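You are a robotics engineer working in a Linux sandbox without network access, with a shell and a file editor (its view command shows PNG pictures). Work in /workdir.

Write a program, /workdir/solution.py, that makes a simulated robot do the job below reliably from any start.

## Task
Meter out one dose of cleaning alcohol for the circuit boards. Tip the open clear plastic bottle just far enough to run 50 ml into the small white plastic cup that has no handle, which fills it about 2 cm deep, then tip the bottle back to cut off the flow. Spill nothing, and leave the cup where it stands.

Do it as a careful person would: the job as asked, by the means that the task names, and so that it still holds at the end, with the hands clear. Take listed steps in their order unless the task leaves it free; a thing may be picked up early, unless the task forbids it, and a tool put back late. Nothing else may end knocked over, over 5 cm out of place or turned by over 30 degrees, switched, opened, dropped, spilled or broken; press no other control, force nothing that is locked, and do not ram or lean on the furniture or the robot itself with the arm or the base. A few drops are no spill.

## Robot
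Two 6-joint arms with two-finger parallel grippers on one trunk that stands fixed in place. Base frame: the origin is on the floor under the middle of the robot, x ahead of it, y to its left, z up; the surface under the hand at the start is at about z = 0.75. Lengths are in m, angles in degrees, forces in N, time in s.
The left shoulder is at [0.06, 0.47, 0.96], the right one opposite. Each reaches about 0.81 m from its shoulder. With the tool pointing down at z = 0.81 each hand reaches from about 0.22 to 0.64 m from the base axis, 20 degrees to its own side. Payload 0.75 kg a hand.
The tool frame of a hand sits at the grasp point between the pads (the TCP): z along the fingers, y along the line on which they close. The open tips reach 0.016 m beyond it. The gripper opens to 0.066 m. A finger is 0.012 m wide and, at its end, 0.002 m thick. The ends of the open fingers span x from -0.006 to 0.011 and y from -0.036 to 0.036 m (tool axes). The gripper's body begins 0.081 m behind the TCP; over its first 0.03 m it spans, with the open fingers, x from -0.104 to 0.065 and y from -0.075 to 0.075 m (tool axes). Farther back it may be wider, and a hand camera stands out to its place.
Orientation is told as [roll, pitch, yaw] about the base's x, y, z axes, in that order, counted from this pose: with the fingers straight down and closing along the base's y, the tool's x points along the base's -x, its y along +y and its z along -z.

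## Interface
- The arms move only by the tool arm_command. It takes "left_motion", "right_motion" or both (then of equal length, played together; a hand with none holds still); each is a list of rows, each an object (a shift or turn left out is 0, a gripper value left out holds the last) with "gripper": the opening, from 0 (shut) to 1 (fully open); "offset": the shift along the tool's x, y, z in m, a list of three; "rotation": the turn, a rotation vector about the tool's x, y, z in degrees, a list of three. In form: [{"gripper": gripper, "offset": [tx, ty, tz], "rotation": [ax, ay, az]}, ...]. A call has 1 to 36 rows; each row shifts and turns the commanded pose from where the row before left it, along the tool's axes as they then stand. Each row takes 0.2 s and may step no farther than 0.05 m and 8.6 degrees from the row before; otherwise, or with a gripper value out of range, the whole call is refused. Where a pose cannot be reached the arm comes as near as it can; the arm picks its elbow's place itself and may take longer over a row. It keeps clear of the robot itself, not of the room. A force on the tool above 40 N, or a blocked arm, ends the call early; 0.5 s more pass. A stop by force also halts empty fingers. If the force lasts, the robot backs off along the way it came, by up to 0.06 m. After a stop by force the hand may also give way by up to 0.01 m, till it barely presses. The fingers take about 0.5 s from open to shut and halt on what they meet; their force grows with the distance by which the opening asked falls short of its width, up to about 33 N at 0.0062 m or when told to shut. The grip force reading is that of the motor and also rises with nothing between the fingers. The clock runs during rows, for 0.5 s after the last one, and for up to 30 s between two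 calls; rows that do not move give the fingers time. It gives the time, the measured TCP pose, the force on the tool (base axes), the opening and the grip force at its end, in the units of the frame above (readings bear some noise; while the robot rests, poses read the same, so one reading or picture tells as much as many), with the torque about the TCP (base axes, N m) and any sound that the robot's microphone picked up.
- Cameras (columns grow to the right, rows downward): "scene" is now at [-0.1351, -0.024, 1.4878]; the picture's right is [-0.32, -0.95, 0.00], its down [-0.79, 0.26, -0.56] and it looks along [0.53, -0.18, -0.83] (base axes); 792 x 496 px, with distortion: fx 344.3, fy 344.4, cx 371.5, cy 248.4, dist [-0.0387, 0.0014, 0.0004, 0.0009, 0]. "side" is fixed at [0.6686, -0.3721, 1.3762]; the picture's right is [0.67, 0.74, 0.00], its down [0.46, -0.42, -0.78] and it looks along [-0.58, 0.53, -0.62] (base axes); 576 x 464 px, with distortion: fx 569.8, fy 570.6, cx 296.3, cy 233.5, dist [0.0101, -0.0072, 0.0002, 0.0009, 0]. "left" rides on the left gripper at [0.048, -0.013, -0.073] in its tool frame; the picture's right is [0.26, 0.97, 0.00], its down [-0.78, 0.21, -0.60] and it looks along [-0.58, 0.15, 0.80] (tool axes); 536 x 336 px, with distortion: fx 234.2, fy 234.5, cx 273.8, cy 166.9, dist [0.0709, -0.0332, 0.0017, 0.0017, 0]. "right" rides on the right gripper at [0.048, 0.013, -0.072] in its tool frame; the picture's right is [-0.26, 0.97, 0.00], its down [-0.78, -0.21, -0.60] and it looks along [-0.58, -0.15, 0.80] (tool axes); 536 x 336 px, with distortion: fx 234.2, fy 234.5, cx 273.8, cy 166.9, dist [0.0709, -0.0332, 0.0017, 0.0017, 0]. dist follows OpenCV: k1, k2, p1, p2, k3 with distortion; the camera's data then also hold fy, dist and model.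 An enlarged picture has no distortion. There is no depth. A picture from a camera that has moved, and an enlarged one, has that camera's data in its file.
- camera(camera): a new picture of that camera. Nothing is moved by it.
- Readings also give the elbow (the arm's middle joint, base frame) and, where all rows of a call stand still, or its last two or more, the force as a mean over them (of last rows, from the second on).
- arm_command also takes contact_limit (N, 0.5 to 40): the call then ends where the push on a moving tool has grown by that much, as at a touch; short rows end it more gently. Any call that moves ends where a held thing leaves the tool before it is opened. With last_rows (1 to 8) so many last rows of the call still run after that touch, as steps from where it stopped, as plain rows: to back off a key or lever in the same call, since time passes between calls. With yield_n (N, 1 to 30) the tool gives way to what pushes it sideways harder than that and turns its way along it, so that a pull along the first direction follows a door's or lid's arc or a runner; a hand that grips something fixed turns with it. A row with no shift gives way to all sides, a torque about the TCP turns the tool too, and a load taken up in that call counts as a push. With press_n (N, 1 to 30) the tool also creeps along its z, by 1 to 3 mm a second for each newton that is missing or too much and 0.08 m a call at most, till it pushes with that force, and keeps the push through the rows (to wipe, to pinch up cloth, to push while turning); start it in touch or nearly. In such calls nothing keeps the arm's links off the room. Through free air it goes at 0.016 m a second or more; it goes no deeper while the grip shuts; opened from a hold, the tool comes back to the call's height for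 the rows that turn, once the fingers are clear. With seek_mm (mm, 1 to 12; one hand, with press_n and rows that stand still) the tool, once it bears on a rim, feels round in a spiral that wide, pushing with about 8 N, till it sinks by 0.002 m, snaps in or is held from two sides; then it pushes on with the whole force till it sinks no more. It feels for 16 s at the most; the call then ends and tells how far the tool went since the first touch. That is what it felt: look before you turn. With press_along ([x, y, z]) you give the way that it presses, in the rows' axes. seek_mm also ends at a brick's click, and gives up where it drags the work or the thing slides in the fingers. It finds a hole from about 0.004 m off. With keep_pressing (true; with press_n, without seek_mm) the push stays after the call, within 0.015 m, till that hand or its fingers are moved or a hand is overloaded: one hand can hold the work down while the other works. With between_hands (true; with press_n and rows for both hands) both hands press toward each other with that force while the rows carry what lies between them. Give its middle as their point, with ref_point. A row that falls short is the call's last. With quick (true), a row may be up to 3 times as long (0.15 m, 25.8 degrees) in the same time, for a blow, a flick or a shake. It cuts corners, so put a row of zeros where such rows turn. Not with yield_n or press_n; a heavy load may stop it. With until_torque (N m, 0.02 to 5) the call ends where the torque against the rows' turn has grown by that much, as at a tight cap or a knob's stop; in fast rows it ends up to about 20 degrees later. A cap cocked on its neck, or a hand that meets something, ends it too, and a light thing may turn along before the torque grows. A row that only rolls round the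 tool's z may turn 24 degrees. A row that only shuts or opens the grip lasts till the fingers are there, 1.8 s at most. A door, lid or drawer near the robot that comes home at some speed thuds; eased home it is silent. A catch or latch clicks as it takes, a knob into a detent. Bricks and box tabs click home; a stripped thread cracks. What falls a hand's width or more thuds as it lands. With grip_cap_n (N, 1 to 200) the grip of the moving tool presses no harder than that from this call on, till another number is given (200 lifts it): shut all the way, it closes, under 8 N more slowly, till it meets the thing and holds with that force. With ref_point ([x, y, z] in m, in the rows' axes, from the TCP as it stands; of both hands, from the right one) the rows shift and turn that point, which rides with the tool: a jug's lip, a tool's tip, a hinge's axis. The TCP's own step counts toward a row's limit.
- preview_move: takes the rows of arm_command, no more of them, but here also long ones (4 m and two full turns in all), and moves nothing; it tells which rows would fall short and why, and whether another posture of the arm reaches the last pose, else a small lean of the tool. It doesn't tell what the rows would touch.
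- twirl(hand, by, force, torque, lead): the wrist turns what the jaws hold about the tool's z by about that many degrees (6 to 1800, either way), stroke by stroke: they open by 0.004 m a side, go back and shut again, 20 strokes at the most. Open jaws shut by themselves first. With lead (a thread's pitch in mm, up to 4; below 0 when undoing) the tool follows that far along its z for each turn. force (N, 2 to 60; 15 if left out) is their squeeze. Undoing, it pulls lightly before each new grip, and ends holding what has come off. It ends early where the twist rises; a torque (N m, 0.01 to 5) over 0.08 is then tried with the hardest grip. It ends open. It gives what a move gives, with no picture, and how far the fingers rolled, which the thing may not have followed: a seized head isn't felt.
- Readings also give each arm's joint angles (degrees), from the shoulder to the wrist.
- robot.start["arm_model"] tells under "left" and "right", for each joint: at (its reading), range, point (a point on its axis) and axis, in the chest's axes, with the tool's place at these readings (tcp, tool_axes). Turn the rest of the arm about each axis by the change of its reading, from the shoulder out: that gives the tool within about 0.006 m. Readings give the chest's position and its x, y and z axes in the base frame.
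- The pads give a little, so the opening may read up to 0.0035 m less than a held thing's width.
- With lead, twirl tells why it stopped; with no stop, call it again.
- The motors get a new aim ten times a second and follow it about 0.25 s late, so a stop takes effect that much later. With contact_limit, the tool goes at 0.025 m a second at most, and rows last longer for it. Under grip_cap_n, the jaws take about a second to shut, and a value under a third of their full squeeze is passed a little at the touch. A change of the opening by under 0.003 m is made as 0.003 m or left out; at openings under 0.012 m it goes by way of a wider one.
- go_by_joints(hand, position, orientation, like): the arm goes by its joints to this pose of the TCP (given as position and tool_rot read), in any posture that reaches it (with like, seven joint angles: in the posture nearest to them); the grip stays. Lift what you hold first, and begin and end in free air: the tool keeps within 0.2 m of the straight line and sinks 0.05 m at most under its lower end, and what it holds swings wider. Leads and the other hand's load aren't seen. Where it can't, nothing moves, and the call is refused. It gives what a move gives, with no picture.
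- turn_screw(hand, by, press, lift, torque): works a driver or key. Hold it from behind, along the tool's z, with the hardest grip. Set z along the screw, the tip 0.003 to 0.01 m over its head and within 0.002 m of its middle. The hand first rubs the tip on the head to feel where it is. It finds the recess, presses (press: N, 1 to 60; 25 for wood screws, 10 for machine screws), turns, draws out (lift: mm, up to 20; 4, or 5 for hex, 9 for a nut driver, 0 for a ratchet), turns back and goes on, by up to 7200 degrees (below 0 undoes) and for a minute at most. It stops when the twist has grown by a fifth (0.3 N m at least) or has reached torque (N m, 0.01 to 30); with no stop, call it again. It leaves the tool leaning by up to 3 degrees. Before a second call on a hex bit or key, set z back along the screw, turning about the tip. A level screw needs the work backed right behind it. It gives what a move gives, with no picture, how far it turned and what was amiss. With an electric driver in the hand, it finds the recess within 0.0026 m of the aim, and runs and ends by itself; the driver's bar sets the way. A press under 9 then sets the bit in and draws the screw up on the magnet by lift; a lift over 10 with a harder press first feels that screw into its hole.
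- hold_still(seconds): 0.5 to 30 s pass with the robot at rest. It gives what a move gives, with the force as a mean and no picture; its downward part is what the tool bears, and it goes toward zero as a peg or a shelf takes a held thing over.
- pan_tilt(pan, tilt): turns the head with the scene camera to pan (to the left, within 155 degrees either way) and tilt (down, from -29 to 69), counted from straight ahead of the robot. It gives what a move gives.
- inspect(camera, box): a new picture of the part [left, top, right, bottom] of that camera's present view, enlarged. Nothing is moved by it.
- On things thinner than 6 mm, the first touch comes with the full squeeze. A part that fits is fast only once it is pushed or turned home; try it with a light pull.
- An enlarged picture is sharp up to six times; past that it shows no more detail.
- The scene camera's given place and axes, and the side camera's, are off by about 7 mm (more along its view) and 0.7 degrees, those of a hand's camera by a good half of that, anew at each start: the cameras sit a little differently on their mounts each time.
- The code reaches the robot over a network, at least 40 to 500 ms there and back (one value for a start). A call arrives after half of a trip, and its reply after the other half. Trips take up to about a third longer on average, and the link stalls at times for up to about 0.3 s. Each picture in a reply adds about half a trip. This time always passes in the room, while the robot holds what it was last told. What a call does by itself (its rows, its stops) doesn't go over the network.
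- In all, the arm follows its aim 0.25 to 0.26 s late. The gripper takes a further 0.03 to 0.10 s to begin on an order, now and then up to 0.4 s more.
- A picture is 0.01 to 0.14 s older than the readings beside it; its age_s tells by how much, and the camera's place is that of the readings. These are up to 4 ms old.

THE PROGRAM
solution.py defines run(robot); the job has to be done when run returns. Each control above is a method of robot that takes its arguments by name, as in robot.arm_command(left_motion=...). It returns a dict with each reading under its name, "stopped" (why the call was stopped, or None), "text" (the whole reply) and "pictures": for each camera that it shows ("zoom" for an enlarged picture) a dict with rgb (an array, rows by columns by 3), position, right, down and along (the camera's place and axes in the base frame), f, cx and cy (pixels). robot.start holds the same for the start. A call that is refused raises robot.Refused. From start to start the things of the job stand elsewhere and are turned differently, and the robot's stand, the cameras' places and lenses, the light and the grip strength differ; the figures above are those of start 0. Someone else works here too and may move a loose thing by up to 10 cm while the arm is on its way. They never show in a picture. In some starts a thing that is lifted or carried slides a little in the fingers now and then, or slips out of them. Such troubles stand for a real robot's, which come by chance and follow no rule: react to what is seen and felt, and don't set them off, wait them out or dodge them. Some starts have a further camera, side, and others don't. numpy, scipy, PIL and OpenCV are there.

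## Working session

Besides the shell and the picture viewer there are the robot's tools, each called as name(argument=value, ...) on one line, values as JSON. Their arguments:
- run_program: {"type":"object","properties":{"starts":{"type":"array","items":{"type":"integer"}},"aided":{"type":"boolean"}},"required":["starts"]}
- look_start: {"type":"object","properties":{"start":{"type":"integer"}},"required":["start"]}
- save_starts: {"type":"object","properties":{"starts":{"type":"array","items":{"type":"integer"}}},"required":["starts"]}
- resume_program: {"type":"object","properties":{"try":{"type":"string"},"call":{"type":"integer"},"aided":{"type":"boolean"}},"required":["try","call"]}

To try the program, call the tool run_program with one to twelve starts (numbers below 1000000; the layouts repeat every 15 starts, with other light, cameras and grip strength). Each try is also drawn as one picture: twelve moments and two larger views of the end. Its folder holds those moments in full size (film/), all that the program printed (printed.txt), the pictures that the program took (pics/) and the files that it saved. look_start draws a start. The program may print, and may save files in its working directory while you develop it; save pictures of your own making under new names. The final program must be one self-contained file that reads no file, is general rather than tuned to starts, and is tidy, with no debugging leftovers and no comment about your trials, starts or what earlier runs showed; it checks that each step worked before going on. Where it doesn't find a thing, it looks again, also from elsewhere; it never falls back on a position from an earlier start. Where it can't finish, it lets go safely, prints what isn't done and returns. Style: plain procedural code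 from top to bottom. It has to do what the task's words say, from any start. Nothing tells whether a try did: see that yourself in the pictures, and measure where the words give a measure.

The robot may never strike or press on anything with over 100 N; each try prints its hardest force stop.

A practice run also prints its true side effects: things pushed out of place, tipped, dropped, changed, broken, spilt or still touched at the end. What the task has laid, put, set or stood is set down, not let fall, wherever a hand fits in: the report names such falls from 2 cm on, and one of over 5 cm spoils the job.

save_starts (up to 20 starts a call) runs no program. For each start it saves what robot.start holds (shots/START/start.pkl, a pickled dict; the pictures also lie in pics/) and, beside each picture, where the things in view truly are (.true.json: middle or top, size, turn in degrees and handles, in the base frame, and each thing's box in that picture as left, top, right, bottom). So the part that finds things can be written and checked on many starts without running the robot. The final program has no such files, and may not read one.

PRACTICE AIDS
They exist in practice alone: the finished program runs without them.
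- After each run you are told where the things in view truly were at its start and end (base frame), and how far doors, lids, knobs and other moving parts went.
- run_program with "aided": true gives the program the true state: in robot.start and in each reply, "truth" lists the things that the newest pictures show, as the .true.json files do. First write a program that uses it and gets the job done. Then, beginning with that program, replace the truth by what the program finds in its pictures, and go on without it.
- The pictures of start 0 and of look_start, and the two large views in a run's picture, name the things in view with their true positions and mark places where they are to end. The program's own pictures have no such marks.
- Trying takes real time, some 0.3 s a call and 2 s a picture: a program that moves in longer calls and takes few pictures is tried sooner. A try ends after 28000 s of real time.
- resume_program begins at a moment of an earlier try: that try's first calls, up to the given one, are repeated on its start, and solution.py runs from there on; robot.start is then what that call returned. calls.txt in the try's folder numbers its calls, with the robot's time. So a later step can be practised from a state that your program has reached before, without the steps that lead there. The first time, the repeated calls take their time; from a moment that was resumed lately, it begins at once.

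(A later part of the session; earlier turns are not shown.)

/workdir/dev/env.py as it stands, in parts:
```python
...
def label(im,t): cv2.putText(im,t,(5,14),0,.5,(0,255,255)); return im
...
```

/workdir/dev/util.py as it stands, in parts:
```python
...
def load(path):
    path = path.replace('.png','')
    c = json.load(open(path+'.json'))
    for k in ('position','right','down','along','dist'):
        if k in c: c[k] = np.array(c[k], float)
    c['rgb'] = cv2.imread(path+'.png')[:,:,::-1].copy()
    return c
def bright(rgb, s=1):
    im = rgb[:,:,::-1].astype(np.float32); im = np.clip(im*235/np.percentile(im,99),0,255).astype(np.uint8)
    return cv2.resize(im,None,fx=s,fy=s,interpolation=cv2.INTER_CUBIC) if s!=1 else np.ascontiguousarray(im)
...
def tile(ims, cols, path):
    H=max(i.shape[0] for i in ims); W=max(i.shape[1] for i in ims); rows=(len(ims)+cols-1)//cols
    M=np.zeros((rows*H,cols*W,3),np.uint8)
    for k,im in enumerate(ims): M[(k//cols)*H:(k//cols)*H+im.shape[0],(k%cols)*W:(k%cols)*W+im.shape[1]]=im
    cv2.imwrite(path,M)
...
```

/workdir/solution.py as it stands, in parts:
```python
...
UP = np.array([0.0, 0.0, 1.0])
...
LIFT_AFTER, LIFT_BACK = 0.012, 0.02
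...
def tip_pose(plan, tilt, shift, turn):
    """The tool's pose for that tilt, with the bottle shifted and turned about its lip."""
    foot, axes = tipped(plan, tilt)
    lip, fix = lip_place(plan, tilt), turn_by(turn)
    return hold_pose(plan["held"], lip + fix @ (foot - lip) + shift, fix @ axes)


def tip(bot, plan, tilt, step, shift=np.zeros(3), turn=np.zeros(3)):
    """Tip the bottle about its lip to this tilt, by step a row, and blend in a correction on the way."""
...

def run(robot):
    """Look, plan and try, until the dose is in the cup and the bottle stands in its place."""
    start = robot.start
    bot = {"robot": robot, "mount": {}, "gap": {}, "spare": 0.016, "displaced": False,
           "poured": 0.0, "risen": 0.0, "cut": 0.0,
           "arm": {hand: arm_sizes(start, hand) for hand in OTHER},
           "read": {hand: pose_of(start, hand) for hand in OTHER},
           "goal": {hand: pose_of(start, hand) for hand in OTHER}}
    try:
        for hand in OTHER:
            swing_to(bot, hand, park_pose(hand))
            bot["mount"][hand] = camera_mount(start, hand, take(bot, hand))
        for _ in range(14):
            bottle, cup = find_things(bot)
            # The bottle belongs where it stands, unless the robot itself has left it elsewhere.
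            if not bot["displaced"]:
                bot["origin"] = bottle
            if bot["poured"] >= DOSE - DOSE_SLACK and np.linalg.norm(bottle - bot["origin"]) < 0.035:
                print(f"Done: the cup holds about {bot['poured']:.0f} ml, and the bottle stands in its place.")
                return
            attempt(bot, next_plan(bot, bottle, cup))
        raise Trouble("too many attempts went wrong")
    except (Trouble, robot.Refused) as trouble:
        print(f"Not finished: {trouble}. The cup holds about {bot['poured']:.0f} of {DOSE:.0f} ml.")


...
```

run_program(starts=[6011,6006,6007])

```text
start 6011: the program ran to its end; ended at 153 s after 165 calls; force stops 0; side effects: none; picture: runs/032_start6011/film.png
truly, at the start (base frame, m): alcohol bottle middle [0.451, -0.111, 0.819], turned -171.0 degrees; weighing cup middle [0.408, 0.027, 0.778], turned 112.0 degrees; lid middle [0.4, -0.25, 0.758], turned -90.0 degrees; rechargeable cell middle [0.567, 0.123, 0.761], turned -106.0 degrees; test button middle [0.577, 0.011, 0.769], slid to -0.0 (shut 0.0, open 0.003); rechargeable cell middle [0.574, 0.147, 0.761], turned -100.0 degrees; cell tester middle [0.582, 0.032, 0.764], turned -81.0 degrees; rechargeable cell middle [0.575, 0.176, 0.761], turned -104.0 degrees; cell tray middle [0.576, 0.161, 0.755], turned -101.0 degrees; rechargeable cell middle [0.587, 0.199, 0.761], turned -97.0 degrees; cell charger middle [0.575, -0.085, 0.764], turned -95.0 degrees; steel dish middle [0.582, -0.22, 0.766], turned -90.0 degrees; charger switch middle [0.61, -0.122, 0.774], turned to -0.0 degrees (shut 0.0, open 40.0); pliers middle [0.55, 0.325, 0.758], turned -76.0 degrees; circuit board middle [0.555, -0.345, 0.762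], turned -86.0 degrees; mug middle [0.66, 0.3, 0.797], turned -50.0 degrees
truly, at the end (base frame, m): alcohol bottle middle [0.45, -0.11, 0.819], turned -171.0 degrees; weighing cup middle [0.408, 0.027, 0.778], turned 112.0 degrees; lid middle [0.4, -0.25, 0.758], turned -90.0 degrees; wide clear box lid middle [0.375, 0.681, 0.928], turned -89.0 degrees; pliers middle [0.55, 0.325, 0.758], turned -76.0 degrees; circuit board middle [0.555, -0.345, 0.762], turned -86.0 degrees; keypad double zero key middle [0.544, 0.452, 0.77], slid to -0.0 (shut 0.0, open 0.003); keypad dot key middle [0.544, 0.471, 0.77], slid to -0.0 (shut 0.0, open 0.003); keypad ok key middle [0.563, 0.453, 0.77], slid to -0.0 (shut 0.0, open 0.003); keypad zero key middle [0.544, 0.5, 0.77], slid to -0.0 (shut 0.0, open 0.003); keypad three key middle [0.563, 0.472, 0.77], slid to -0.0 (shut 0.0, open 0.003); keypad two key middle [0.563, 0.491, 0.77], slid to -0.0 (shut 0.0, open 0.003); wide clear box middle [0.375, 0.681, 0.85], turned -89.0 degrees; keypad equals key middle [0.582, 0.453, 0.77], slid to -0.0 (shut 0.0, open 0.003); forward arrow key middle [0.543, 0.533, 0.77], slid to -0.0 (shut 0.0, open 0.003); keypad one key middle [0.562, 0.51, 0.77], slid to -0.0 (shut 0.0, open 0.003)
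truly, parts that move: test button slides from 0 (shut) to 3 (open) mm: -0 at the start, -0 to -0 on the way, -0 at the end; charger switch turns from 0 (shut) to 40 (open) degrees: -0 at the start, -0 to -0 on the way, -0 at the end; keypad double zero key slides from 0 (shut) to 3 (open) mm: -0 at the start, -0 to -0 on the way, -0 at the end; keypad dot key slides from 0 (shut) to 3 (open) mm: -0 at the start, -0 to -0 on the way, -0 at the end; keypad ok key slides from 0 (shut) to 3 (open) mm: -0 at the start, -0 to -0 on the way, -0 at the end; keypad zero key slides from 0 (shut) to 3 (open) mm: -0 at the start, -0 to -0 on the way, -0 at the end; keypad three key slides from 0 (shut) to 3 (open) mm: -0 at the start, -0 to -0 on the way, -0 at the end; keypad two key slides from 0 (shut) to 3 (open) mm: -0 at the start, -0 to -0 on the way, -0 at the end
Done: the cup holds about 52 ml, and the bottle stands in its place.

start 6006: the program ran to its end; ended at 294 s after 208 calls; force stops 0; side effects: none; picture: runs/032_start6006/film.png
truly, at the start (base frame, m): alcohol bottle middle [0.241, -0.202, 0.819], turned 147.0 degrees; weighing cup middle [0.283, 0.118, 0.778], turned -143.0 degrees; lid middle [0.35, -0.3, 0.758], turned -90.0 degrees; steel dish middle [0.532, -0.27, 0.766], turned -90.0 degrees; charger switch middle [0.56, -0.172, 0.774], turned to -0.0 degrees (shut 0.0, open 40.0); circuit board middle [0.505, -0.395, 0.762], turned -86.0 degrees; cell charger middle [0.525, -0.135, 0.764], turned -95.0 degrees; rechargeable cell middle [0.517, 0.073, 0.761], turned -106.0 degrees; rechargeable cell middle [0.524, 0.097, 0.761], turned -100.0 degrees; rechargeable cell middle [0.525, 0.127, 0.761], turned -104.0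 degrees; cell tray middle [0.526, 0.112, 0.755], turned -101.0 degrees; test button middle [0.527, -0.039, 0.769], slid to -0.0 (shut 0.0, open 0.003); circuit board middle [0.615, -0.375, 0.762], turned -103.0 degrees; rechargeable cell middle [0.537, 0.15, 0.761], turned -97.0 degrees; cell tester middle [0.532, -0.018, 0.764], turned -81.0 degrees; flux brush middle [0.655, -0.298, 0.756], turned -162.0 degrees
truly, at the end (base frame, m): alcohol bottle middle [0.243, -0.205, 0.819], turned 147.0 degrees; weighing cup middle [0.283, 0.118, 0.778], turned -143.0 degrees; wide clear box lid middle [0.325, 0.631, 0.928], turned -89.0 degrees; lid middle [0.35, -0.3, 0.758], turned -90.0 degrees; keypad double zero key middle [0.494, 0.402, 0.77], slid to -0.0 (shut 0.0, open 0.003); keypad dot key middle [0.494, 0.421, 0.77], slid to -0.0 (shut 0.0, open 0.003); keypad zero key middle [0.493, 0.45, 0.77], slid to -0.0 (shut 0.0, open 0.003); keypad ok key middle [0.513, 0.403, 0.77], slid to -0.0 (shut 0.0, open 0.003); circuit board middle [0.505, -0.395, 0.762], turned -86.0 degrees; pliers middle [0.5, 0.275, 0.758], turned -76.0 degrees; keypad three key middle [0.513, 0.422, 0.77], slid to -0.0 (shut 0.0, open 0.003); keypad two key middle [0.513, 0.441, 0.77], slid to -0.0 (shut 0.0, open 0.003); forward arrow key middle [0.493, 0.483, 0.77], slid to -0.0 (shut 0.0, open 0.003); wide clear box middle [0.324, 0.631, 0.85], turned -89.0 degrees; keypad one key middle [0.512, 0.46, 0.77], slid to -0.0 (shut 0.0, open 0.003); keypad equals key middle [0.532, 0.403, 0.77], slid to -0.0 (shut 0.0, open 0.003)
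truly, parts that move: charger switch turns from 0 (shut) to 40 (open) degrees: -0 at the start, -0 to -0 on the way, -0 at the end; test button slides from 0 (shut) to 3 (open) mm: -0 at the start, -0 to -0 on the way, -0 at the end; keypad double zero key slides from 0 (shut) to 3 (open) mm: -0 at the start, -0 to -0 on the way, -0 at the end; keypad dot key slides from 0 (shut) to 3 (open) mm: -0 at the start, -0 to -0 on the way, -0 at the end; keypad zero key slides from 0 (shut) to 3 (open) mm: -0 at the start, -0 to -0 on the way, -0 at the end; keypad ok key slides from 0 (shut) to 3 (open) mm: -0 at the start, -0 to -0 on the way, -0 at the end; keypad three key slides from 0 (shut) to 3 (open) mm: -0 at the start, -0 to -0 on the way, -0 at the end; keypad two key slides from 0 (shut) to 3 (open) mm: -0 at the start, -0 to -0 on the way, -0 at the end
Done: the cup holds about 50 ml, and the bottle stands in its place.

start 6007: the program ran to its end; ended at 236 s after 203 calls; force stops 0; side effects: none; picture: runs/032_start6007/film.png
truly, at the start (base frame, m): alcohol bottle middle [0.487, -0.14, 0.819], turned 160.0 degrees; weighing cup middle [0.46, 0.114, 0.778], turned 61.0 degrees; rechargeable cell middle [0.617, 0.123, 0.761], turned -106.0 degrees; rechargeable cell middle [0.624, 0.147, 0.761], turned -100.0 degrees; rechargeable cell middle [0.625, 0.177, 0.761], turned -104.0 degrees; cell tray middle [0.626, 0.162, 0.755], turned -101.0 degrees; test button middle [0.627, 0.011, 0.769], slid to -0.0 (shut 0.0, open 0.003); rechargeable cell middle [0.637, 0.2, 0.761], turned -97.0 degrees; cell tester middle [0.632, 0.032, 0.764], turned -81.0 degrees; sponge middle [0.595, -0.73, 0.766]; pliers middle [0.6, 0.325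, 0.758], turned -76.0 degrees; brass wool pot middle [0.595, -0.61, 0.768], turned -90.0 degrees; cell charger middle [0.625, -0.085, 0.764], turned -95.0 degrees; soldering station switch middle [0.697, -0.703, 0.833], turned to -0.0 degrees (shut 0.0, open 40.0)
truly, at the end (base frame, m): alcohol bottle middle [0.487, -0.143, 0.819], turned 163.0 degrees; weighing cup middle [0.462, 0.112, 0.778], turned 62.0 degrees; lid middle [0.45, -0.25, 0.758], turned -90.0 degrees; pliers middle [0.6, 0.325, 0.758], turned -76.0 degrees; keypad double zero key middle [0.594, 0.452, 0.77], slid to -0.0 (shut 0.0, open 0.003); wide clear box middle [0.424, 0.681, 0.85], turned -89.0 degrees; circuit board middle [0.605, -0.345, 0.762], turned -86.0 degrees; keypad dot key middle [0.594, 0.471, 0.77], slid to -0.0 (shut 0.0, open 0.003); keypad zero key middle [0.593, 0.5, 0.77], slid to -0.0 (shut 0.0, open 0.003); keypad ok key middle [0.613, 0.453, 0.77], slid to -0.0 (shut 0.0, open 0.003); keypad three key middle [0.613, 0.472, 0.77], slid to -0.0 (shut 0.0, open 0.003); keypad two key middle [0.613, 0.491, 0.77], slid to -0.0 (shut 0.0, open 0.003); forward arrow key middle [0.593, 0.533, 0.77], slid to -0.0 (shut 0.0, open 0.003); keypad equals key middle [0.632, 0.453, 0.77], slid to -0.0 (shut 0.0, open 0.003)
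truly, parts that move: test button slides from 0 (shut) to 3 (open) mm: -0 at the start, -0 to -0 on the way, -0 at the end; soldering station switch turns from 0 (shut) to 40 (open) degrees: -0 at the start, -0 to -0 on the way, -0 at the end; keypad double zero key slides from 0 (shut) to 3 (open) mm: -0 at the start, -0 to -0 on the way, -0 at the end; keypad dot key slides from 0 (shut) to 3 (open) mm: -0 at the start, -0 to -0 on the way, -0 at the end; keypad zero key slides from 0 (shut) to 3 (open) mm: -0 at the start, -0 to -0 on the way, -0 at the end; keypad ok key slides from 0 (shut) to 3 (open) mm: -0 at the start, -0 to -0 on the way, -0 at the end; keypad three key slides from 0 (shut) to 3 (open) mm: -0 at the start, -0 to -0 on the way, -0 at the end; keypad two key slides from 0 (shut) to 3 (open) mm: -0 at the start, -0 to -0 on the way, -0 at the end
Starting over: the right arm was stopped (stopped in row 12 (right hand): the held thing left the tool; the commanded pose is now the measured one).
Done: the cup holds about 51 ml, and the bottle stands in its place.
```

```bash
cd /workdir; awk '{printf "%s:%s:%s ", $1,$2,substr($4,1,3)}' runs/032_start6007/calls.txt | cut -c1200-; echo; grep -v LEVEL runs/032_start6007/log.txt | cut -c1-200 | awk 'NR>28' | head -80; cat src/z_move.py
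```

```text
3.7:arm 100:133.9:ins 101:134.3:ins 102:135.6:arm 103:135.8:ins 104:136.2:ins 105:137.5:arm 106:137.8:ins 107:138.2:ins 108:139.6:arm 109:139.8:ins 110:140.2:ins 111:141.5:arm 112:141.8:ins 113:142.2:ins 114:143.5:arm 115:143.8:ins 116:144.1:ins 117:145.5:arm 118:145.7:ins 119:146.1:ins 120:147.4:arm 121:147.7:ins 122:148.1:ins 123:149.4:arm 124:149.6:ins 125:150.0:ins 126:151.1:arm 127:151.4:ins 128:151.8:ins 129:153.0:arm 130:153.2:ins 131:153.6:ins 132:154.8:arm 133:155.0:ins 134:155.3:ins 135:156.4:arm 136:156.7:ins 137:157.2:ins 138:158.3:arm 139:158.5:ins 140:158.9:ins 141:160.0:arm 142:160.2:ins 143:160.6:ins 144:161.7:arm 145:162.0:ins 146:162.3:ins 147:163.5:arm 148:163.7:ins 149:164.0:ins 150:165.2:arm 151:165.4:ins 152:165.8:ins 153:167.0:arm 154:167.2:ins 155:167.6:ins 156:168.9:arm 157:169.2:ins 158:169.5:ins 159:170.7:arm 160:171.0:ins 161:171.4:ins 162:172.5:arm 163:172.7:ins 164:173.1:ins 165:174.2:arm 166:174.4:ins 167:174.8:ins 168:175.9:arm 169:176.2:ins 170:176.6:ins 171:177.7:arm 172:177.9:ins 173:178.2:ins 174:179.7:arm 175:181.9:hol 176:182.2:ins 177:182.5:ins 178:182.8:ins 179:183.2:ins 180:185.1:arm 181:190.5:arm 182:196.1:arm 183:197.1:arm 184:202.4:arm 185:204.0:arm 186:204.2:cam 187:207.0:arm 188:207.3:cam 189:208.7:arm 190:209.0:cam 191:210.7:arm 192:212.0:arm 193:216.5:arm 194:219.9:arm 195:221.4:pan 196:221.6:cam 197:222.5:ins 198:224.6:pan 199:224.9:cam 200:230.0:arm 201:230.2:cam 202:230.9:ins 203:235.6:arm 

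 86.6 bottle off 11 tool [ 1.4  9.8 85.3] ang [-0.4 -1.4  1. ] 0.84 sag [4.7 1.9 8.2] gap 0.0658 F [2.5, 2.2, 5.7] None
 88.1 bottle off 11 tool [ 2.5  0.2 93.3] ang [-0.2 -0.8  0.5] 0.75 sag [5.  2.3 6.8] gap 0.0658 F [4.0, 2.8, 5.0] None
 90.4 bottle off 11 tool [ 1.1  2.6 67.4] ang [-0.2 -0.   0.5] 0.79 sag [ 1.  -0.6  5.2] gap 0.0658 F [-8.8, -9.9, 7.4] None
 92.5 bottle off 10 tool [ 4.3 -2.4 39.5] ang [ 0.   0.2 -0.1] 0.82 sag [0.  0.2 5.1] gap 0.0658 F [-8.7, -9.3, 5.8] None
 94.2 bottle off 9 tool [ 5.   0.2 17.8] ang [ 0.3 -0.3 -0.6] 0.79 sag [ 1.6 -0.6  5. ] gap 0.0658 F [-9.5, -9.8, 8.0] None
 95.9 bottle off 8 tool [ 4.2 -1.3  4.3] ang [-0. -0.  0.] 0.76 sag [1.1 0.4 5.1] gap 0.0658 F [-9.6, -11.3, 7.5] None
 97.6 grip z 58.6 [-0.8 -0.5  1.7] [-0.1 -0.   0.2] 0.70 gap 0.0545 20.7 None
101.1 grip z 58.6 [-0.8 -0.5  1.7] [-0.1 -0.3  0.3] 0.74 gap 0.0545 20.6 None
106.6 grip z 58.7 [-0.4 -0.3  0.7] [-0.1 -0.7  0.1] 0.52 gap 0.054 20.2 None
114.2 watch turn [-0.9  1.1  0. ] off [-2.9 23.  -2.6] 0.85
118.6 grip z 58.8 [-0.3 -0.4  0.6] [-0.2 -0.6  0.3] 0.71 gap 0.054 19.3 None
118.6 lip 0 tilt 40.0 (array([-13.1,  11.3,   3.9]), array([-2.1, -0.3,  1.7])) 0.76 fix [0. 0. 0.] [0. 0. 0.] None None
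123.0 grip z 58.9 [-0.3 -0.3  0.6] [-0.2 -0.5  0.4] 0.70 gap 0.054 20.1 None
123.0 lip 1 tilt 58.0 (array([ -4.2,  -0.1, -11.9]), array([-0.8,  0.4,  1.3])) 0.81 fix [-4.5 13.1  3.1] [-1.6  0.6  1.4] None None
125.2 grip z 58.9 [-0.3 -0.3  0.6] [-0.2 -0.5  0.4] 0.69 gap 0.054 20.1 None
125.2 lip 2 tilt 58.0 (array([-2.7,  1.5, -0.4]), array([-0.7,  0.1,  1.1])) 0.75 fix [-7.5 14.7 -6.4] [-2.   1.2  2.4] None None
127.0 lip 6 tilt 58.0 (array([0.7, 0.7, 3.1]), array([ 0.3, -0.3, -0.5])) 0.79 fix [-8.8 16.8 -6.7] [-2.4  1.6  3.3] None None
129.7 lip 8 tilt 60.0 (array([0.7, 0.7, 2.3]), array([ 0.3,  0.1, -0.5])) 0.80 fix [-8.8 16.8 -6.7] [-2.4  1.6  3.3] None None
131.6 lip 10 tilt 62.0 (array([1. , 0.6, 2.6]), array([ 0.1,  0. , -0.2])) 0.75 fix [-8.8 16.8 -6.7] [-2.4  1.6  3.3] None None
133.7 lip 12 tilt 64.0 (array([0.3, 0.8, 0.1]), array([-0.1, -0. ,  0.2])) 0.80 fix [-8.8 16.8 -6.7] [-2.4  1.6  3.3] None None
135.6 lip 14 tilt 66.0 (array([-0.3,  1.9,  2.8]), array([-0.1, -0. ,  0.2])) 0.84 fix [-8.8 16.8 -6.7] [-2.4  1.6  3.3] None None
137.5 lip 16 tilt 68.0 (array([0.2, 1.1, 2.9]), array([-0. ,  0.3,  0. ])) 0.76 fix [-8.8 16.8 -6.7] [-2.4  1.6  3.3] None None
139.6 lip 18 tilt 70.0 (array([-1. ,  0.2,  0.6]), array([ 0. ,  0.4, -0. ])) 0.76 fix [-8.8 16.8 -6.7] [-2.4  1.6  3.3] None None
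141.5 lip 20 tilt 72.0 (array([-0.7,  1.5,  3.8]), array([-0.2, -0.3,  0.7])) 0.74 fix [-8.8 16.8 -6.7] [-2.4  1.6  3.3] None None
143.5 lip 22 tilt 74.0 (array([-0.9,  1.5,  3.2]), array([-0.1,  0.1,  0.5])) 0.77 fix [-8.8 16.8 -6.7] [-2.4  1.6  3.3] None None
145.5 lip 24 tilt 76.0 (array([-1.3,  1.5,  3.8]), array([-0.2,  0. ,  0.7])) 0.77 fix [-8.8 16.8 -6.7] [-2.4  1.6  3.3] None None
147.4 lip 26 tilt 78.0 (array([-1.2,  0.9,  2.5]), array([-0.3,  0.3,  1.2])) 0.77 fix [-8.8 16.8 -6.7] [-2.4  1.6  3.3] None None
149.4 lip 28 tilt 80.0 (array([-1.3,  0.7,  3.1]), array([-0.1, -0.1,  0.8])) 0.78 fix [-8.8 16.8 -6.7] [-2.4  1.6  3.3] None None
151.1 lip 30 tilt 81.0 (array([-0.5,  0.7,  3.4]), array([-0.2, -0.1,  1.1])) 0.72 fix [-8.8 16.8 -6.7] [-2.4  1.6  3.3] None None
153.0 lip 32 tilt 82.0 (array([-0.3, -0.6,  1.3]), array([-0.2, -0.4,  1.1])) 0.73 fix [-8.8 16.8 -6.7] [-2.4  1.6  3.3] None None
154.8 lip 34 tilt 83.0 (array([-0.8,  0.6,  3.5]), array([-0.2, -0.5,  1.4])) 0.75 fix [-8.8 16.8 -6.7] [-2.4  1.6  3.3] None None
156.4 lip 36 tilt 84.0 (array([-1.4,  0.8,  3.6]), array([-0.1, -0.2,  1.2])) 0.74 fix [-8.8 16.8 -6.7] [-2.4  1.6  3.3] None None
158.3 lip 38 tilt 85.0 (array([-2.2,  0.2,  2.7]), array([-0.1,  0.4,  0.9])) 0.73 fix [-8.8 16.8 -6.7] [-2.4  1.6  3.3] None None
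160.0 lip 40 tilt 86.0 (array([-1.5,  0.7,  3.2]), array([-0.1,  0. ,  1.6])) 0.72 fix [-8.8 16.8 -6.7] [-2.4  1.6  3.3] None None
161.7 lip 42 tilt 87.0 (array([-1.4,  0.8,  3.1]), array([-0.1, -0.1,  1.6])) 0.73 fix [-8.8 16.8 -6.7] [-2.4  1.6  3.3] None None
163.5 lip 44 tilt 88.0 (array([-0.9,  0.8,  3.3]), array([-0. , -0.1,  1.4])) 0.71 fix [-8.8 16.8 -6.7] [-2.4  1.6  3.3] None None
165.2 lip 46 tilt 89.0 (array([-0.4,  0.7,  3.3]), array([-0. ,  0.2,  1.6])) 0.65 fix [-8.8 16.8 -6.7] [-2.4  1.6  3.3] None None
167.0 lip 48 tilt 90.0 (array([-0.2,  1.6,  4.3]), array([-0. ,  0.3,  1.4])) 0.67 fix [-8.8 16.8 -6.7] [-2.4  1.6  3.3] None None
168.9 lip 50 tilt 91.0 (array([0. , 1.3, 3. ]), array([ 0. , -0.7,  2.1])) 0.67 fix [-8.8 16.8 -6.7] [-2.4  1.6  3.3] None None
170.7 lip 52 tilt 91.9 (array([-0.6,  1.4,  2.9]), array([ 0.1, -0.2,  1.9])) 0.70 fix [-8.8 16.8 -6.7] [-2.4  1.6  3.3] None None
172.5 lip 54 tilt 92.2 (array([-0.1,  1. ,  2.7]), array([ 0.1, -0.6,  2. ])) 0.65 fix [-8.8 16.8 -6.7] [-2.4  1.6  3.3] None None
174.2 lip 56 tilt 92.6 (array([-0.2,  0.9,  2.8]), array([ 0.1, -0.5,  2. ])) 0.67 fix [-8.8 16.8 -6.7] [-2.4  1.6  3.3] None None
175.9 lip 58 tilt 92.8 (array([-0.8,  1.2,  3.4]), array([ 0.1, -0.6,  2.1])) 0.69 fix [-8.8 16.8 -6.7] [-2.4  1.6  3.3] None None
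204.0 grip z 60.8 [ 3.9 -0.3 -7.5] [ 0.4 -2.6 -0.8] 0.60 gap 0.051 17.7 None
207.0 grip z 60.9 [ 3.9 -0.3 -7.6] [ 0.4 -2.3 -0.9] 0.78 gap 0.051 18.0 None
208.7 grip z 60.9 [ 3.9 -0.2 -7.5] [ 0.6 -2.5 -1.3] 0.73 gap 0.051 18.4 None
212.0 put [0.6 0.4 0.2] [ 0.  -0.4  4.5]
221.4 on_table scene bottle_edges [ 488.4 -140.9  750. ] 0.80
230.0 on_table right cup_edges [466.2 101.6 750. ] 0.92
235.6 found [ 488.4 -140.9  750. ] [466.2 101.6 750. ]

# TEST: the first look is out of date, as if a thing had been moved after it
_ft, _cp = find_things, check_places
_M = {'n': 0}
def find_things(bot):
    b, c = _ft(bot); _M['n'] += 1
    if _M['n'] > 1: return b, c
    rng = np.random.default_rng(int(bot['robot'].start['pictures']['scene']['rgb'].sum()))
    which = rng.integers(2); _M['skip'] = rng.random() < 0.75
    while True:
        d = rz(rng.uniform(0, 360))[:, 0] * rng.uniform(0.03, 0.1)
        nb, nc = (b + d, c) if which else (b, c + d)
        if np.linalg.norm(nb - nc) > 0.13 and all(0.26 < p[0] < 0.5 and abs(p[1]) < 0.27 for p in [nb if which else nc]): break
    print('STALE', 'bottle' if which else 'cup', d * 1000, 'scene check skipped' if _M['skip'] else '')
    return nb, nc
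def check_places(bot, plan, names):
    if _M['n'] > 1 or not _M['skip'] or len(names) == 1: _cp(bot, plan, names)
```

```bash
cd /workdir/dev; python3 - <<'E'
exec(open("env.py").read())
L=pickle.load(open('/workdir/runs/032_start6007/log.pkl','rb')); p=L[-1]['plan']
np.set_printoptions(precision=8,suppress=True)
src=''.join(open(f'/workdir/src/{f}.py').read() for f in ('a_head','b_vis','c_plan','d_steps','e_pour'))
src+='\nfrom numpy import array\nP='+repr(p).replace('np.float64','float')+'''
def run(robot):
    np.set_printoptions(precision=1,suppress=True,linewidth=200)
    plan=P; h=plan['hand']
    bot={'robot':robot,'gap':{},'goal':{h:tip_pose(plan,plan['tilt'],plan['shift'],plan['turn'])}}
    print(plan['tilt'],plan['toward'],plan['twist'])
    def look():
        r=robot.camera(camera='left'); T={t['name']:t for t in r['truth']}
        q=robot.hold_still(seconds=0.5)
        print('%.0f'%plan['tilt'],(bot['read'][h][0]-bot['goal'][h][0])*1000,bot['gap'][h],q['right_contact_force'],q['right_joint angles'],[(T[n]['centre'],T[n]['tilt']) for n in ('alcohol bottle','weighing cup') if n in T])
    tip(bot,plan,plan['tilt']-10,3.0,LIFT_BACK*UP); look()
    t0=plan['tilt']
    for k in range(8):
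        tip(bot,plan,t0*(7-k)/8,3.0,-LIFT_BACK/8*UP); look()
'''
open('/workdir/solution.py','w').write(src)
E
```

```text
(no output)
```

resume_program(try="032_start6007", call=179, aided=true)

```text
start 6007: the program ran to its end; ended at 211 s after 27 calls; force stops 0; side effects: alcohol is still touched; picture: runs/033_start6007/film.png
truly, at the start (base frame, m): alcohol bottle middle [0.487, -0.14, 0.819], turned 160.0 degrees; weighing cup middle [0.46, 0.114, 0.778], turned 61.0 degrees; rechargeable cell middle [0.617, 0.123, 0.761], turned -106.0 degrees; rechargeable cell middle [0.624, 0.147, 0.761], turned -100.0 degrees; rechargeable cell middle [0.625, 0.177, 0.761], turned -104.0 degrees; cell tray middle [0.626, 0.162, 0.755], turned -101.0 degrees; test button middle [0.627, 0.011, 0.769], slid to -0.0 (shut 0.0, open 0.003); rechargeable cell middle [0.637, 0.2, 0.761], turned -97.0 degrees; cell tester middle [0.632, 0.032, 0.764], turned -81.0 degrees; sponge middle [0.595, -0.73, 0.766]; pliers middle [0.6, 0.325, 0.758], turned -76.0 degrees; brass wool pot middle [0.595, -0.61, 0.768], turned -90.0 degrees; cell charger middle [0.625, -0.085, 0.764], turned -95.0 degrees; soldering station switch middle [0.697, -0.703, 0.833], turned to -0.0 degrees (shut 0.0, open 40.0)
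truly, at the end (base frame, m): alcohol bottle middle [0.365, 0.155, 0.941], turned -178.0 degrees; weighing cup middle [0.463, 0.112, 0.778], turned 62.0 degrees; rechargeable cell middle [0.625, 0.177, 0.761], turned -104.0 degrees; rechargeable cell middle [0.624, 0.147, 0.761], turned -100.0 degrees; rechargeable cell middle [0.617, 0.123, 0.761], turned -106.0 degrees; cell tray middle [0.626, 0.162, 0.755], turned -101.0 degrees; pliers middle [0.6, 0.325, 0.758], turned -76.0 degrees; tester bay spring contact middle [0.592, 0.044, 0.772], slid to -0.0 (shut 0.0, open 0.002); mug middle [0.71, 0.3, 0.797], turned -50.0 degrees; cell tester middle [0.632, 0.032, 0.764], turned -81.0 degrees; test button middle [0.627, 0.011, 0.769], slid to -0.0 (shut 0.0, open 0.003); keypad double zero key middle [0.594, 0.452, 0.77], slid to -0.0 (shut 0.0, open 0.003); keypad ok key middle [0.613, 0.453, 0.77], slid to -0.0 (shut 0.0, open 0.003); keypad equals key middle [0.632, 0.453, 0.77], slid to -0.0 (shut 0.0, open 0.003); keypad dot key middle [0.594, 0.471, 0.77], slid to -0.0 (shut 0.0, open 0.003); keypad three key middle [0.613, 0.472, 0.77], slid to -0.0 (shut 0.0, open 0.003)
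truly, parts that move: test button slides from 0 (shut) to 3 (open) mm: -0 at the start, -0 to -0 on the way, -0 at the end; soldering station switch turns from 0 (shut) to 40 (open) degrees: -0 at the start, -0 to -0 on the way, -0 at the end; keypad double zero key slides from 0 (shut) to 3 (open) mm: -0 at the start, -0 to -0 on the way, -0 at the end; keypad dot key slides from 0 (shut) to 3 (open) mm: -0 at the start, -0 to -0 on the way, -0 at the end; keypad zero key slides from 0 (shut) to 3 (open) mm: -0 at the start, -0 to -0 on the way, -0 at the end; keypad ok key slides from 0 (shut) to 3 (open) mm: -0 at the start, -0 to -0 on the way, -0 at the end; keypad three key slides from 0 (shut) to 3 (open) mm: -0 at the start, -0 to -0 on the way, -0 at the end; keypad two key slides from 0 (shut) to 3 (open) mm: -0 at the start, -0 to -0 on the way, -0 at the end
78.05410951886246 -30 -60
68 [  0.   -5.2 -26.5] 0.0535 [9.8, 15.2, -8.7] [58.6, 55.6, 0.0, 58.2, 43.7, 24.9, 26.1] [([0.386, 0.144, 0.838], 68), ([0.463, 0.112, 0.778], 0)]
60 [ -0.1  -4.9 -27.5] 0.0522 [14.3, 20.3, -8.4] [60.0, 54.0, 0.0, 58.3, 28.4, 23.6, 34.5] [([0.387, 0.143, 0.848], 60), ([0.463, 0.112, 0.778], 0)]
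51 [  0.2  -6.2 -31.2] 0.0517 [12.8, 23.7, -7.5] [62.5, 52.8, 0.0, 58.5, 8.4, 22.8, 48.3] [([0.379, 0.144, 0.855], 53), ([0.463, 0.112, 0.778], 0)]
43 [ -0.4  -6.5 -33.3] 0.0517 [6.8, 10.7, -8.1] [64.9, 52.2, 0.0, 58.2, -9.2, 24.1, 59.4] [([0.373, 0.147, 0.863], 44), ([0.463, 0.112, 0.778], 0)]
34 [  0.5  -8.1 -33.8] 0.0517 [1.4, -1.4, -8.8] [66.9, 51.3, 0.0, 57.7, -24.0, 27.0, 67.5] [([0.369, 0.147, 0.875], 36), ([0.463, 0.112, 0.778], 0)]
26 [  0.   -6.3 -32.2] 0.0517 [1.1, 1.7, -7.4] [69.0, 51.2, 0.0, 56.2, -35.7, 30.9, 72.1] [([0.367, 0.15, 0.889], 28), ([0.463, 0.112, 0.778], 0)]
17 [ -0.3  -4.9 -25.7] 0.0517 [-1.1, -7.7, -5.5] [70.8, 51.1, 0.0, 54.7, -45.5, 34.8, 74.3] [([0.365, 0.153, 0.906], 20), ([0.463, 0.112, 0.778], 0)]
9 [  1.1  -4.3 -18. ] 0.0517 [0.4, 0.3, -2.9] [72.2, 51.1, 0.0, 54.0, -54.6, 37.9, 75.8] [([0.365, 0.153, 0.921], 12), ([0.463, 0.112, 0.778], 0)]
0 [ 0.8 -3.2 -5. ] 0.0517 [0.9, 1.5, 1.3] [73.5, 51.1, 0.0, 52.9, -62.7, 41.2, 76.0] [([0.366, 0.155, 0.941], 6), ([0.463, 0.112, 0.778], 0)]
```

```bash
cd /workdir/dev; python3 - <<'E'
exec(open("env.py").read())
fs=sorted(glob.glob('/workdir/runs/033_start6007/pics/*left.png')); print([f[-12:] for f in fs], glob.glob('/workdir/runs/033_start6007/pics/*side*'))
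ims=[label(bright(load(f)['rgb'][0:230,130:430],2),f[-12:]) for f in fs][-9:]
tile(ims,3,'/tmp/m.png')
E
ls ../runs/033_start6007/film
```

```text
['209_left.png', '212_left.png', '215_left.png', '219_left.png', '222_left.png', '225_left.png', '229_left.png', '232_left.png', '235_left.png'] []
00_0s.png
01_21s.png
02_33s.png
03_52s.png
04_72s.png
05_88s.png
06_101s.png
07_119s.png
08_140s.png
09_164s.png
10_182s.png
11_211s.png
```

View /tmp/m.png

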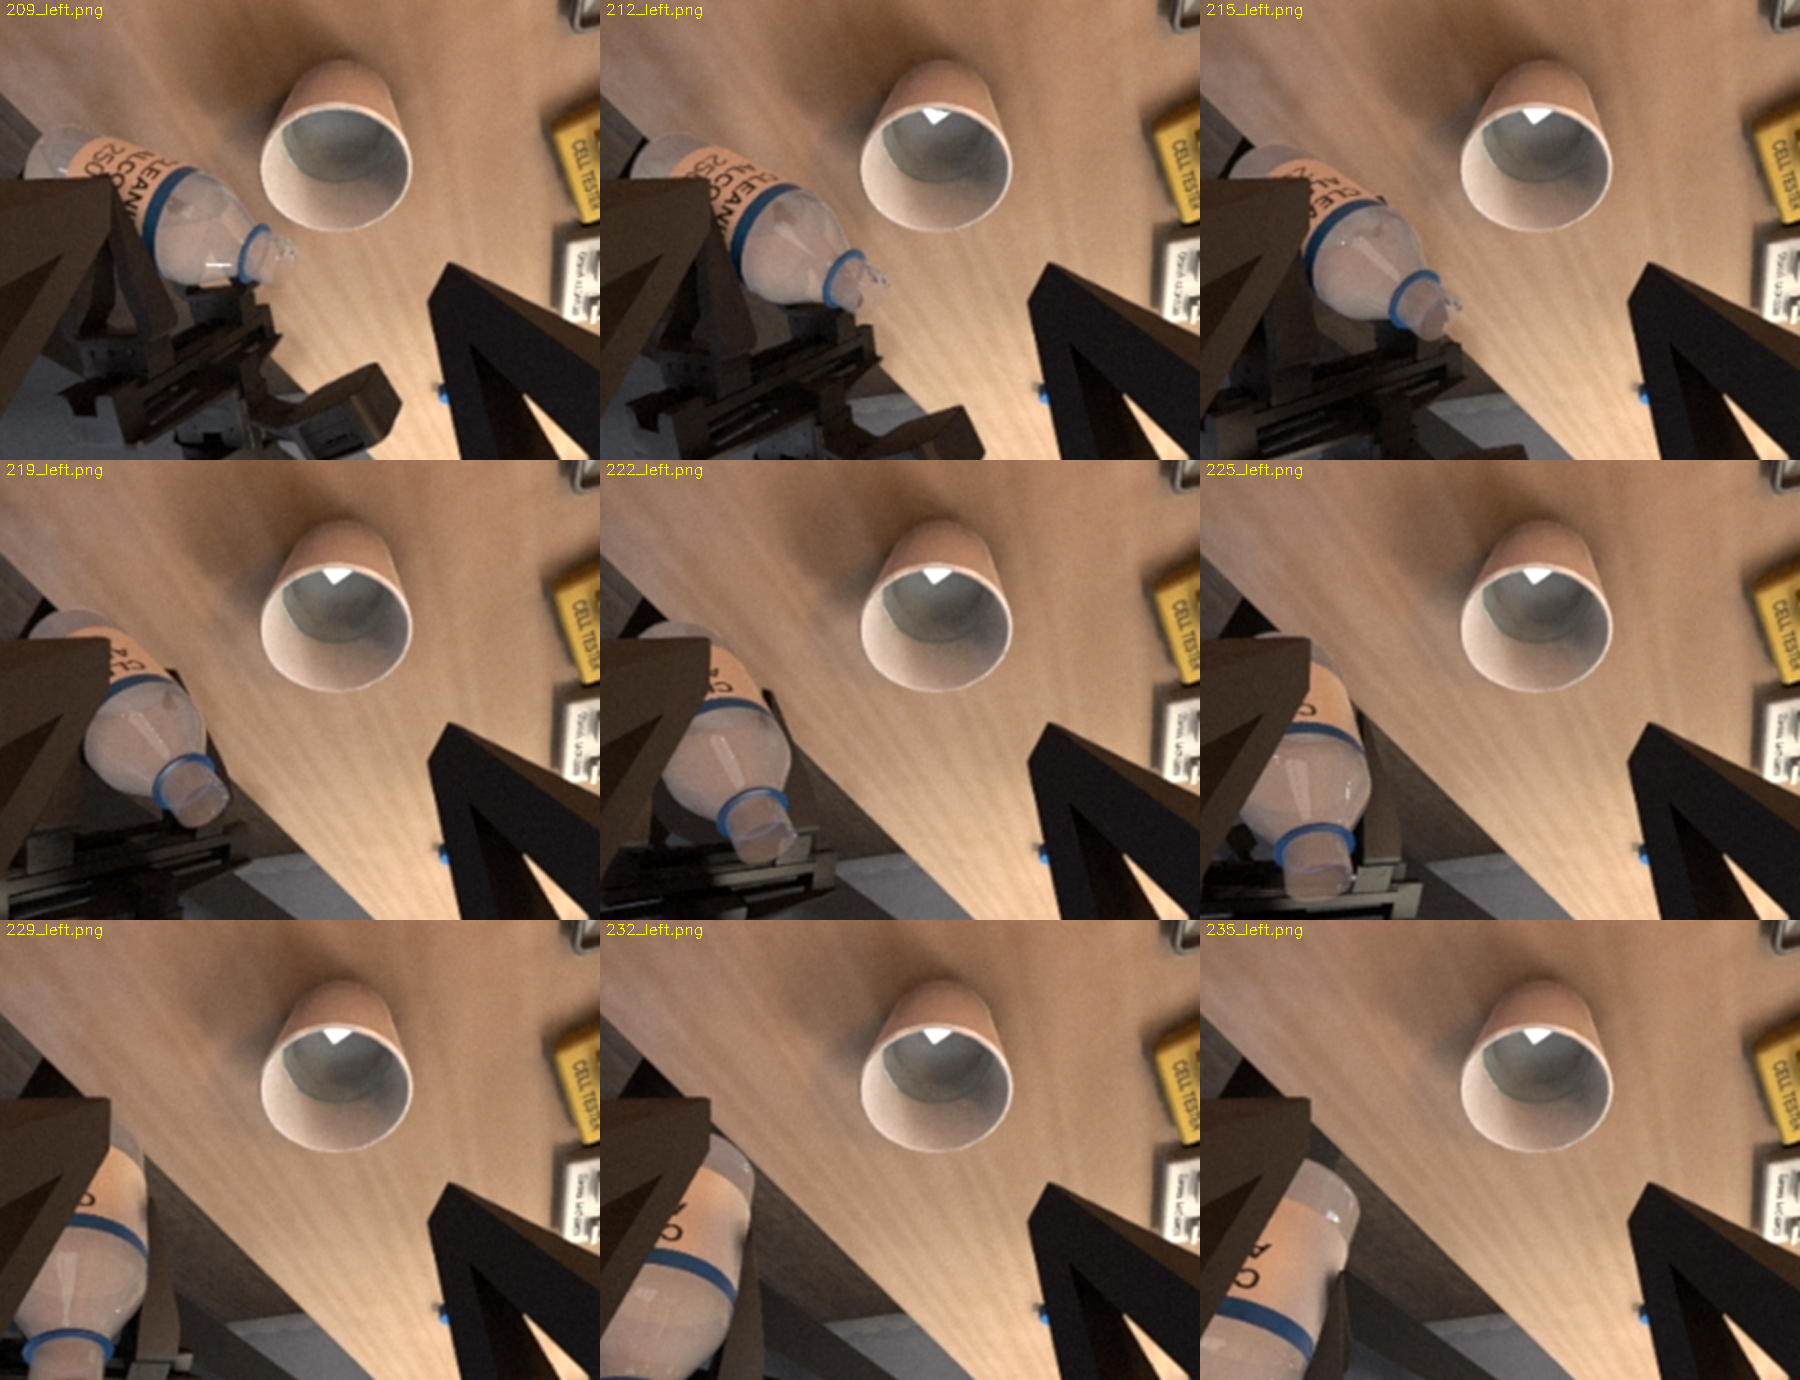

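```bash
cd /workdir; python3 - <<'E'
s=open('solution.py').read()
s=s.replace("    tip(bot,plan,plan['tilt']-10,3.0,LIFT_BACK*UP); look()\n","    tip(bot,plan,plan['tilt'],3.0); look()\n    tip(bot,plan,plan['tilt'],3.0,0.035*UP); look()\n").replace("-LIFT_BACK/8*UP","-0.035/8*UP")
open('solution.py','w').write(s)
E
```

```text
(no output)
```

resume_program(try="032_start6007", call=179, aided=true)

```text
start 6007: the program ran to its end; ended at 215 s after 30 calls; force stops 0; side effects: alcohol is still touched; picture: runs/034_start6007/film.png
truly, at the start (base frame, m): alcohol bottle middle [0.487, -0.14, 0.819], turned 160.0 degrees; weighing cup middle [0.46, 0.114, 0.778], turned 61.0 degrees; rechargeable cell middle [0.617, 0.123, 0.761], turned -106.0 degrees; rechargeable cell middle [0.624, 0.147, 0.761], turned -100.0 degrees; rechargeable cell middle [0.625, 0.177, 0.761], turned -104.0 degrees; cell tray middle [0.626, 0.162, 0.755], turned -101.0 degrees; test button middle [0.627, 0.011, 0.769], slid to -0.0 (shut 0.0, open 0.003); rechargeable cell middle [0.637, 0.2, 0.761], turned -97.0 degrees; cell tester middle [0.632, 0.032, 0.764], turned -81.0 degrees; sponge middle [0.595, -0.73, 0.766]; pliers middle [0.6, 0.325, 0.758], turned -76.0 degrees; brass wool pot middle [0.595, -0.61, 0.768], turned -90.0 degrees; cell charger middle [0.625, -0.085, 0.764], turned -95.0 degrees; soldering station switch middle [0.697, -0.703, 0.833], turned to -0.0 degrees (shut 0.0, open 40.0)
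truly, at the end (base frame, m): alcohol bottle middle [0.366, 0.155, 0.94], turned -172.0 degrees; weighing cup middle [0.462, 0.113, 0.778], turned 62.0 degrees; rechargeable cell middle [0.625, 0.177, 0.761], turned -104.0 degrees; rechargeable cell middle [0.624, 0.147, 0.761], turned -100.0 degrees; rechargeable cell middle [0.617, 0.123, 0.761], turned -106.0 degrees; cell tray middle [0.626, 0.162, 0.755], turned -101.0 degrees; pliers middle [0.6, 0.325, 0.758], turned -76.0 degrees; tester bay spring contact middle [0.592, 0.044, 0.772], slid to -0.0 (shut 0.0, open 0.002); mug middle [0.71, 0.3, 0.797], turned -50.0 degrees; cell tester middle [0.632, 0.032, 0.764], turned -81.0 degrees; test button middle [0.627, 0.011, 0.769], slid to -0.0 (shut 0.0, open 0.003); keypad double zero key middle [0.594, 0.452, 0.77], slid to -0.0 (shut 0.0, open 0.003); keypad ok key middle [0.613, 0.453, 0.77], slid to -0.0 (shut 0.0, open 0.003); keypad equals key middle [0.632, 0.453, 0.77], slid to -0.0 (shut 0.0, open 0.003); keypad dot key middle [0.594, 0.471, 0.77], slid to -0.0 (shut 0.0, open 0.003); keypad three key middle [0.613, 0.472, 0.77], slid to -0.0 (shut 0.0, open 0.003)
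truly, parts that move: test button slides from 0 (shut) to 3 (open) mm: -0 at the start, -0 to -0 on the way, -0 at the end; soldering station switch turns from 0 (shut) to 40 (open) degrees: -0 at the start, -0 to -0 on the way, -0 at the end; tester bay spring contact slides from 0 (shut) to 2 (open) mm: -0 at the start, -0 to -0 on the way, -0 at the end; keypad double zero key slides from 0 (shut) to 3 (open) mm: -0 at the start, -0 to -0 on the way, -0 at the end; keypad ok key slides from 0 (shut) to 3 (open) mm: -0 at the start, -0 to -0 on the way, -0 at the end; keypad equals key slides from 0 (shut) to 3 (open) mm: -0 at the start, -0 to -0 on the way, -0 at the end; keypad dot key slides from 0 (shut) to 3 (open) mm: -0 at the start, -0 to -0 on the way, -0 at the end; keypad three key slides from 0 (shut) to 3 (open) mm: -0 at the start, -0 to -0 on the way, -0 at the end
78.05410951886246 -30 -60
78 [ -1.8  -3.1 -20.1] 0.0537 [7.1, 10.4, -8.5] [56.9, 59.3, 0.0, 57.0, 61.8, 27.9, 15.5] [([0.387, 0.15, 0.815], 78), ([0.461, 0.113, 0.778], 0)]
78 [ -1.1  -4.  -27.1] 0.0537 [13.2, 19.0, -11.4] [56.9, 56.1, 0.0, 57.5, 56.7, 29.2, 21.3] [([0.387, 0.149, 0.843], 78), ([0.462, 0.113, 0.778], 0)]
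68 [ -0.4  -4.5 -27.1] 0.0537 [15.1, 21.0, -9.7] [58.6, 54.8, 0.0, 57.9, 42.0, 25.9, 28.2] [([0.388, 0.147, 0.845], 69), ([0.462, 0.113, 0.778], 0)]
59 [ -0.5  -5.5 -30.6] 0.0537 [12.2, 20.0, -7.3] [60.3, 53.3, 0.0, 58.0, 24.3, 24.6, 38.1] [([0.388, 0.146, 0.853], 59), ([0.462, 0.113, 0.778], 0)]
49 [  1.3  -6.4 -30. ] 0.0537 [7.9, 11.5, -9.7] [62.9, 52.0, 0.0, 58.1, 4.4, 24.0, 50.8] [([0.383, 0.148, 0.863], 50), ([0.462, 0.113, 0.778], 0)]
39 [ -0.5  -6.8 -33.5] 0.0537 [-0.4, -2.4, -8.5] [65.7, 51.4, 0.0, 57.3, -15.1, 26.4, 62.4] [([0.376, 0.151, 0.872], 40), ([0.462, 0.113, 0.778], 0)]
29 [  0.2  -6.5 -33.7] 0.052 [1.9, -1.7, -8.7] [68.0, 51.1, 0.0, 56.3, -29.5, 29.7, 69.0] [([0.368, 0.15, 0.886], 30), ([0.462, 0.113, 0.778], 0)]
20 [  0.9  -5.6 -29.1] 0.052 [2.2, 0.2, -6.8] [70.2, 51.0, 0.0, 55.1, -42.5, 33.8, 73.3] [([0.366, 0.151, 0.902], 20), ([0.462, 0.113, 0.778], 0)]
10 [  0.8  -4.1 -17.3] 0.052 [-3.3, -12.1, -3.2] [72.0, 50.9, 0.0, 53.8, -52.8, 37.8, 74.9] [([0.365, 0.153, 0.921], 11), ([0.462, 0.113, 0.778], 0)]
0 [ 1.6 -2.9 -4.3] 0.052 [-0.4, -7.7, 0.4] [73.4, 50.9, 0.0, 53.1, -62.6, 40.6, 75.9] [([0.366, 0.155, 0.94], 2), ([0.462, 0.113, 0.778], 0)]
```

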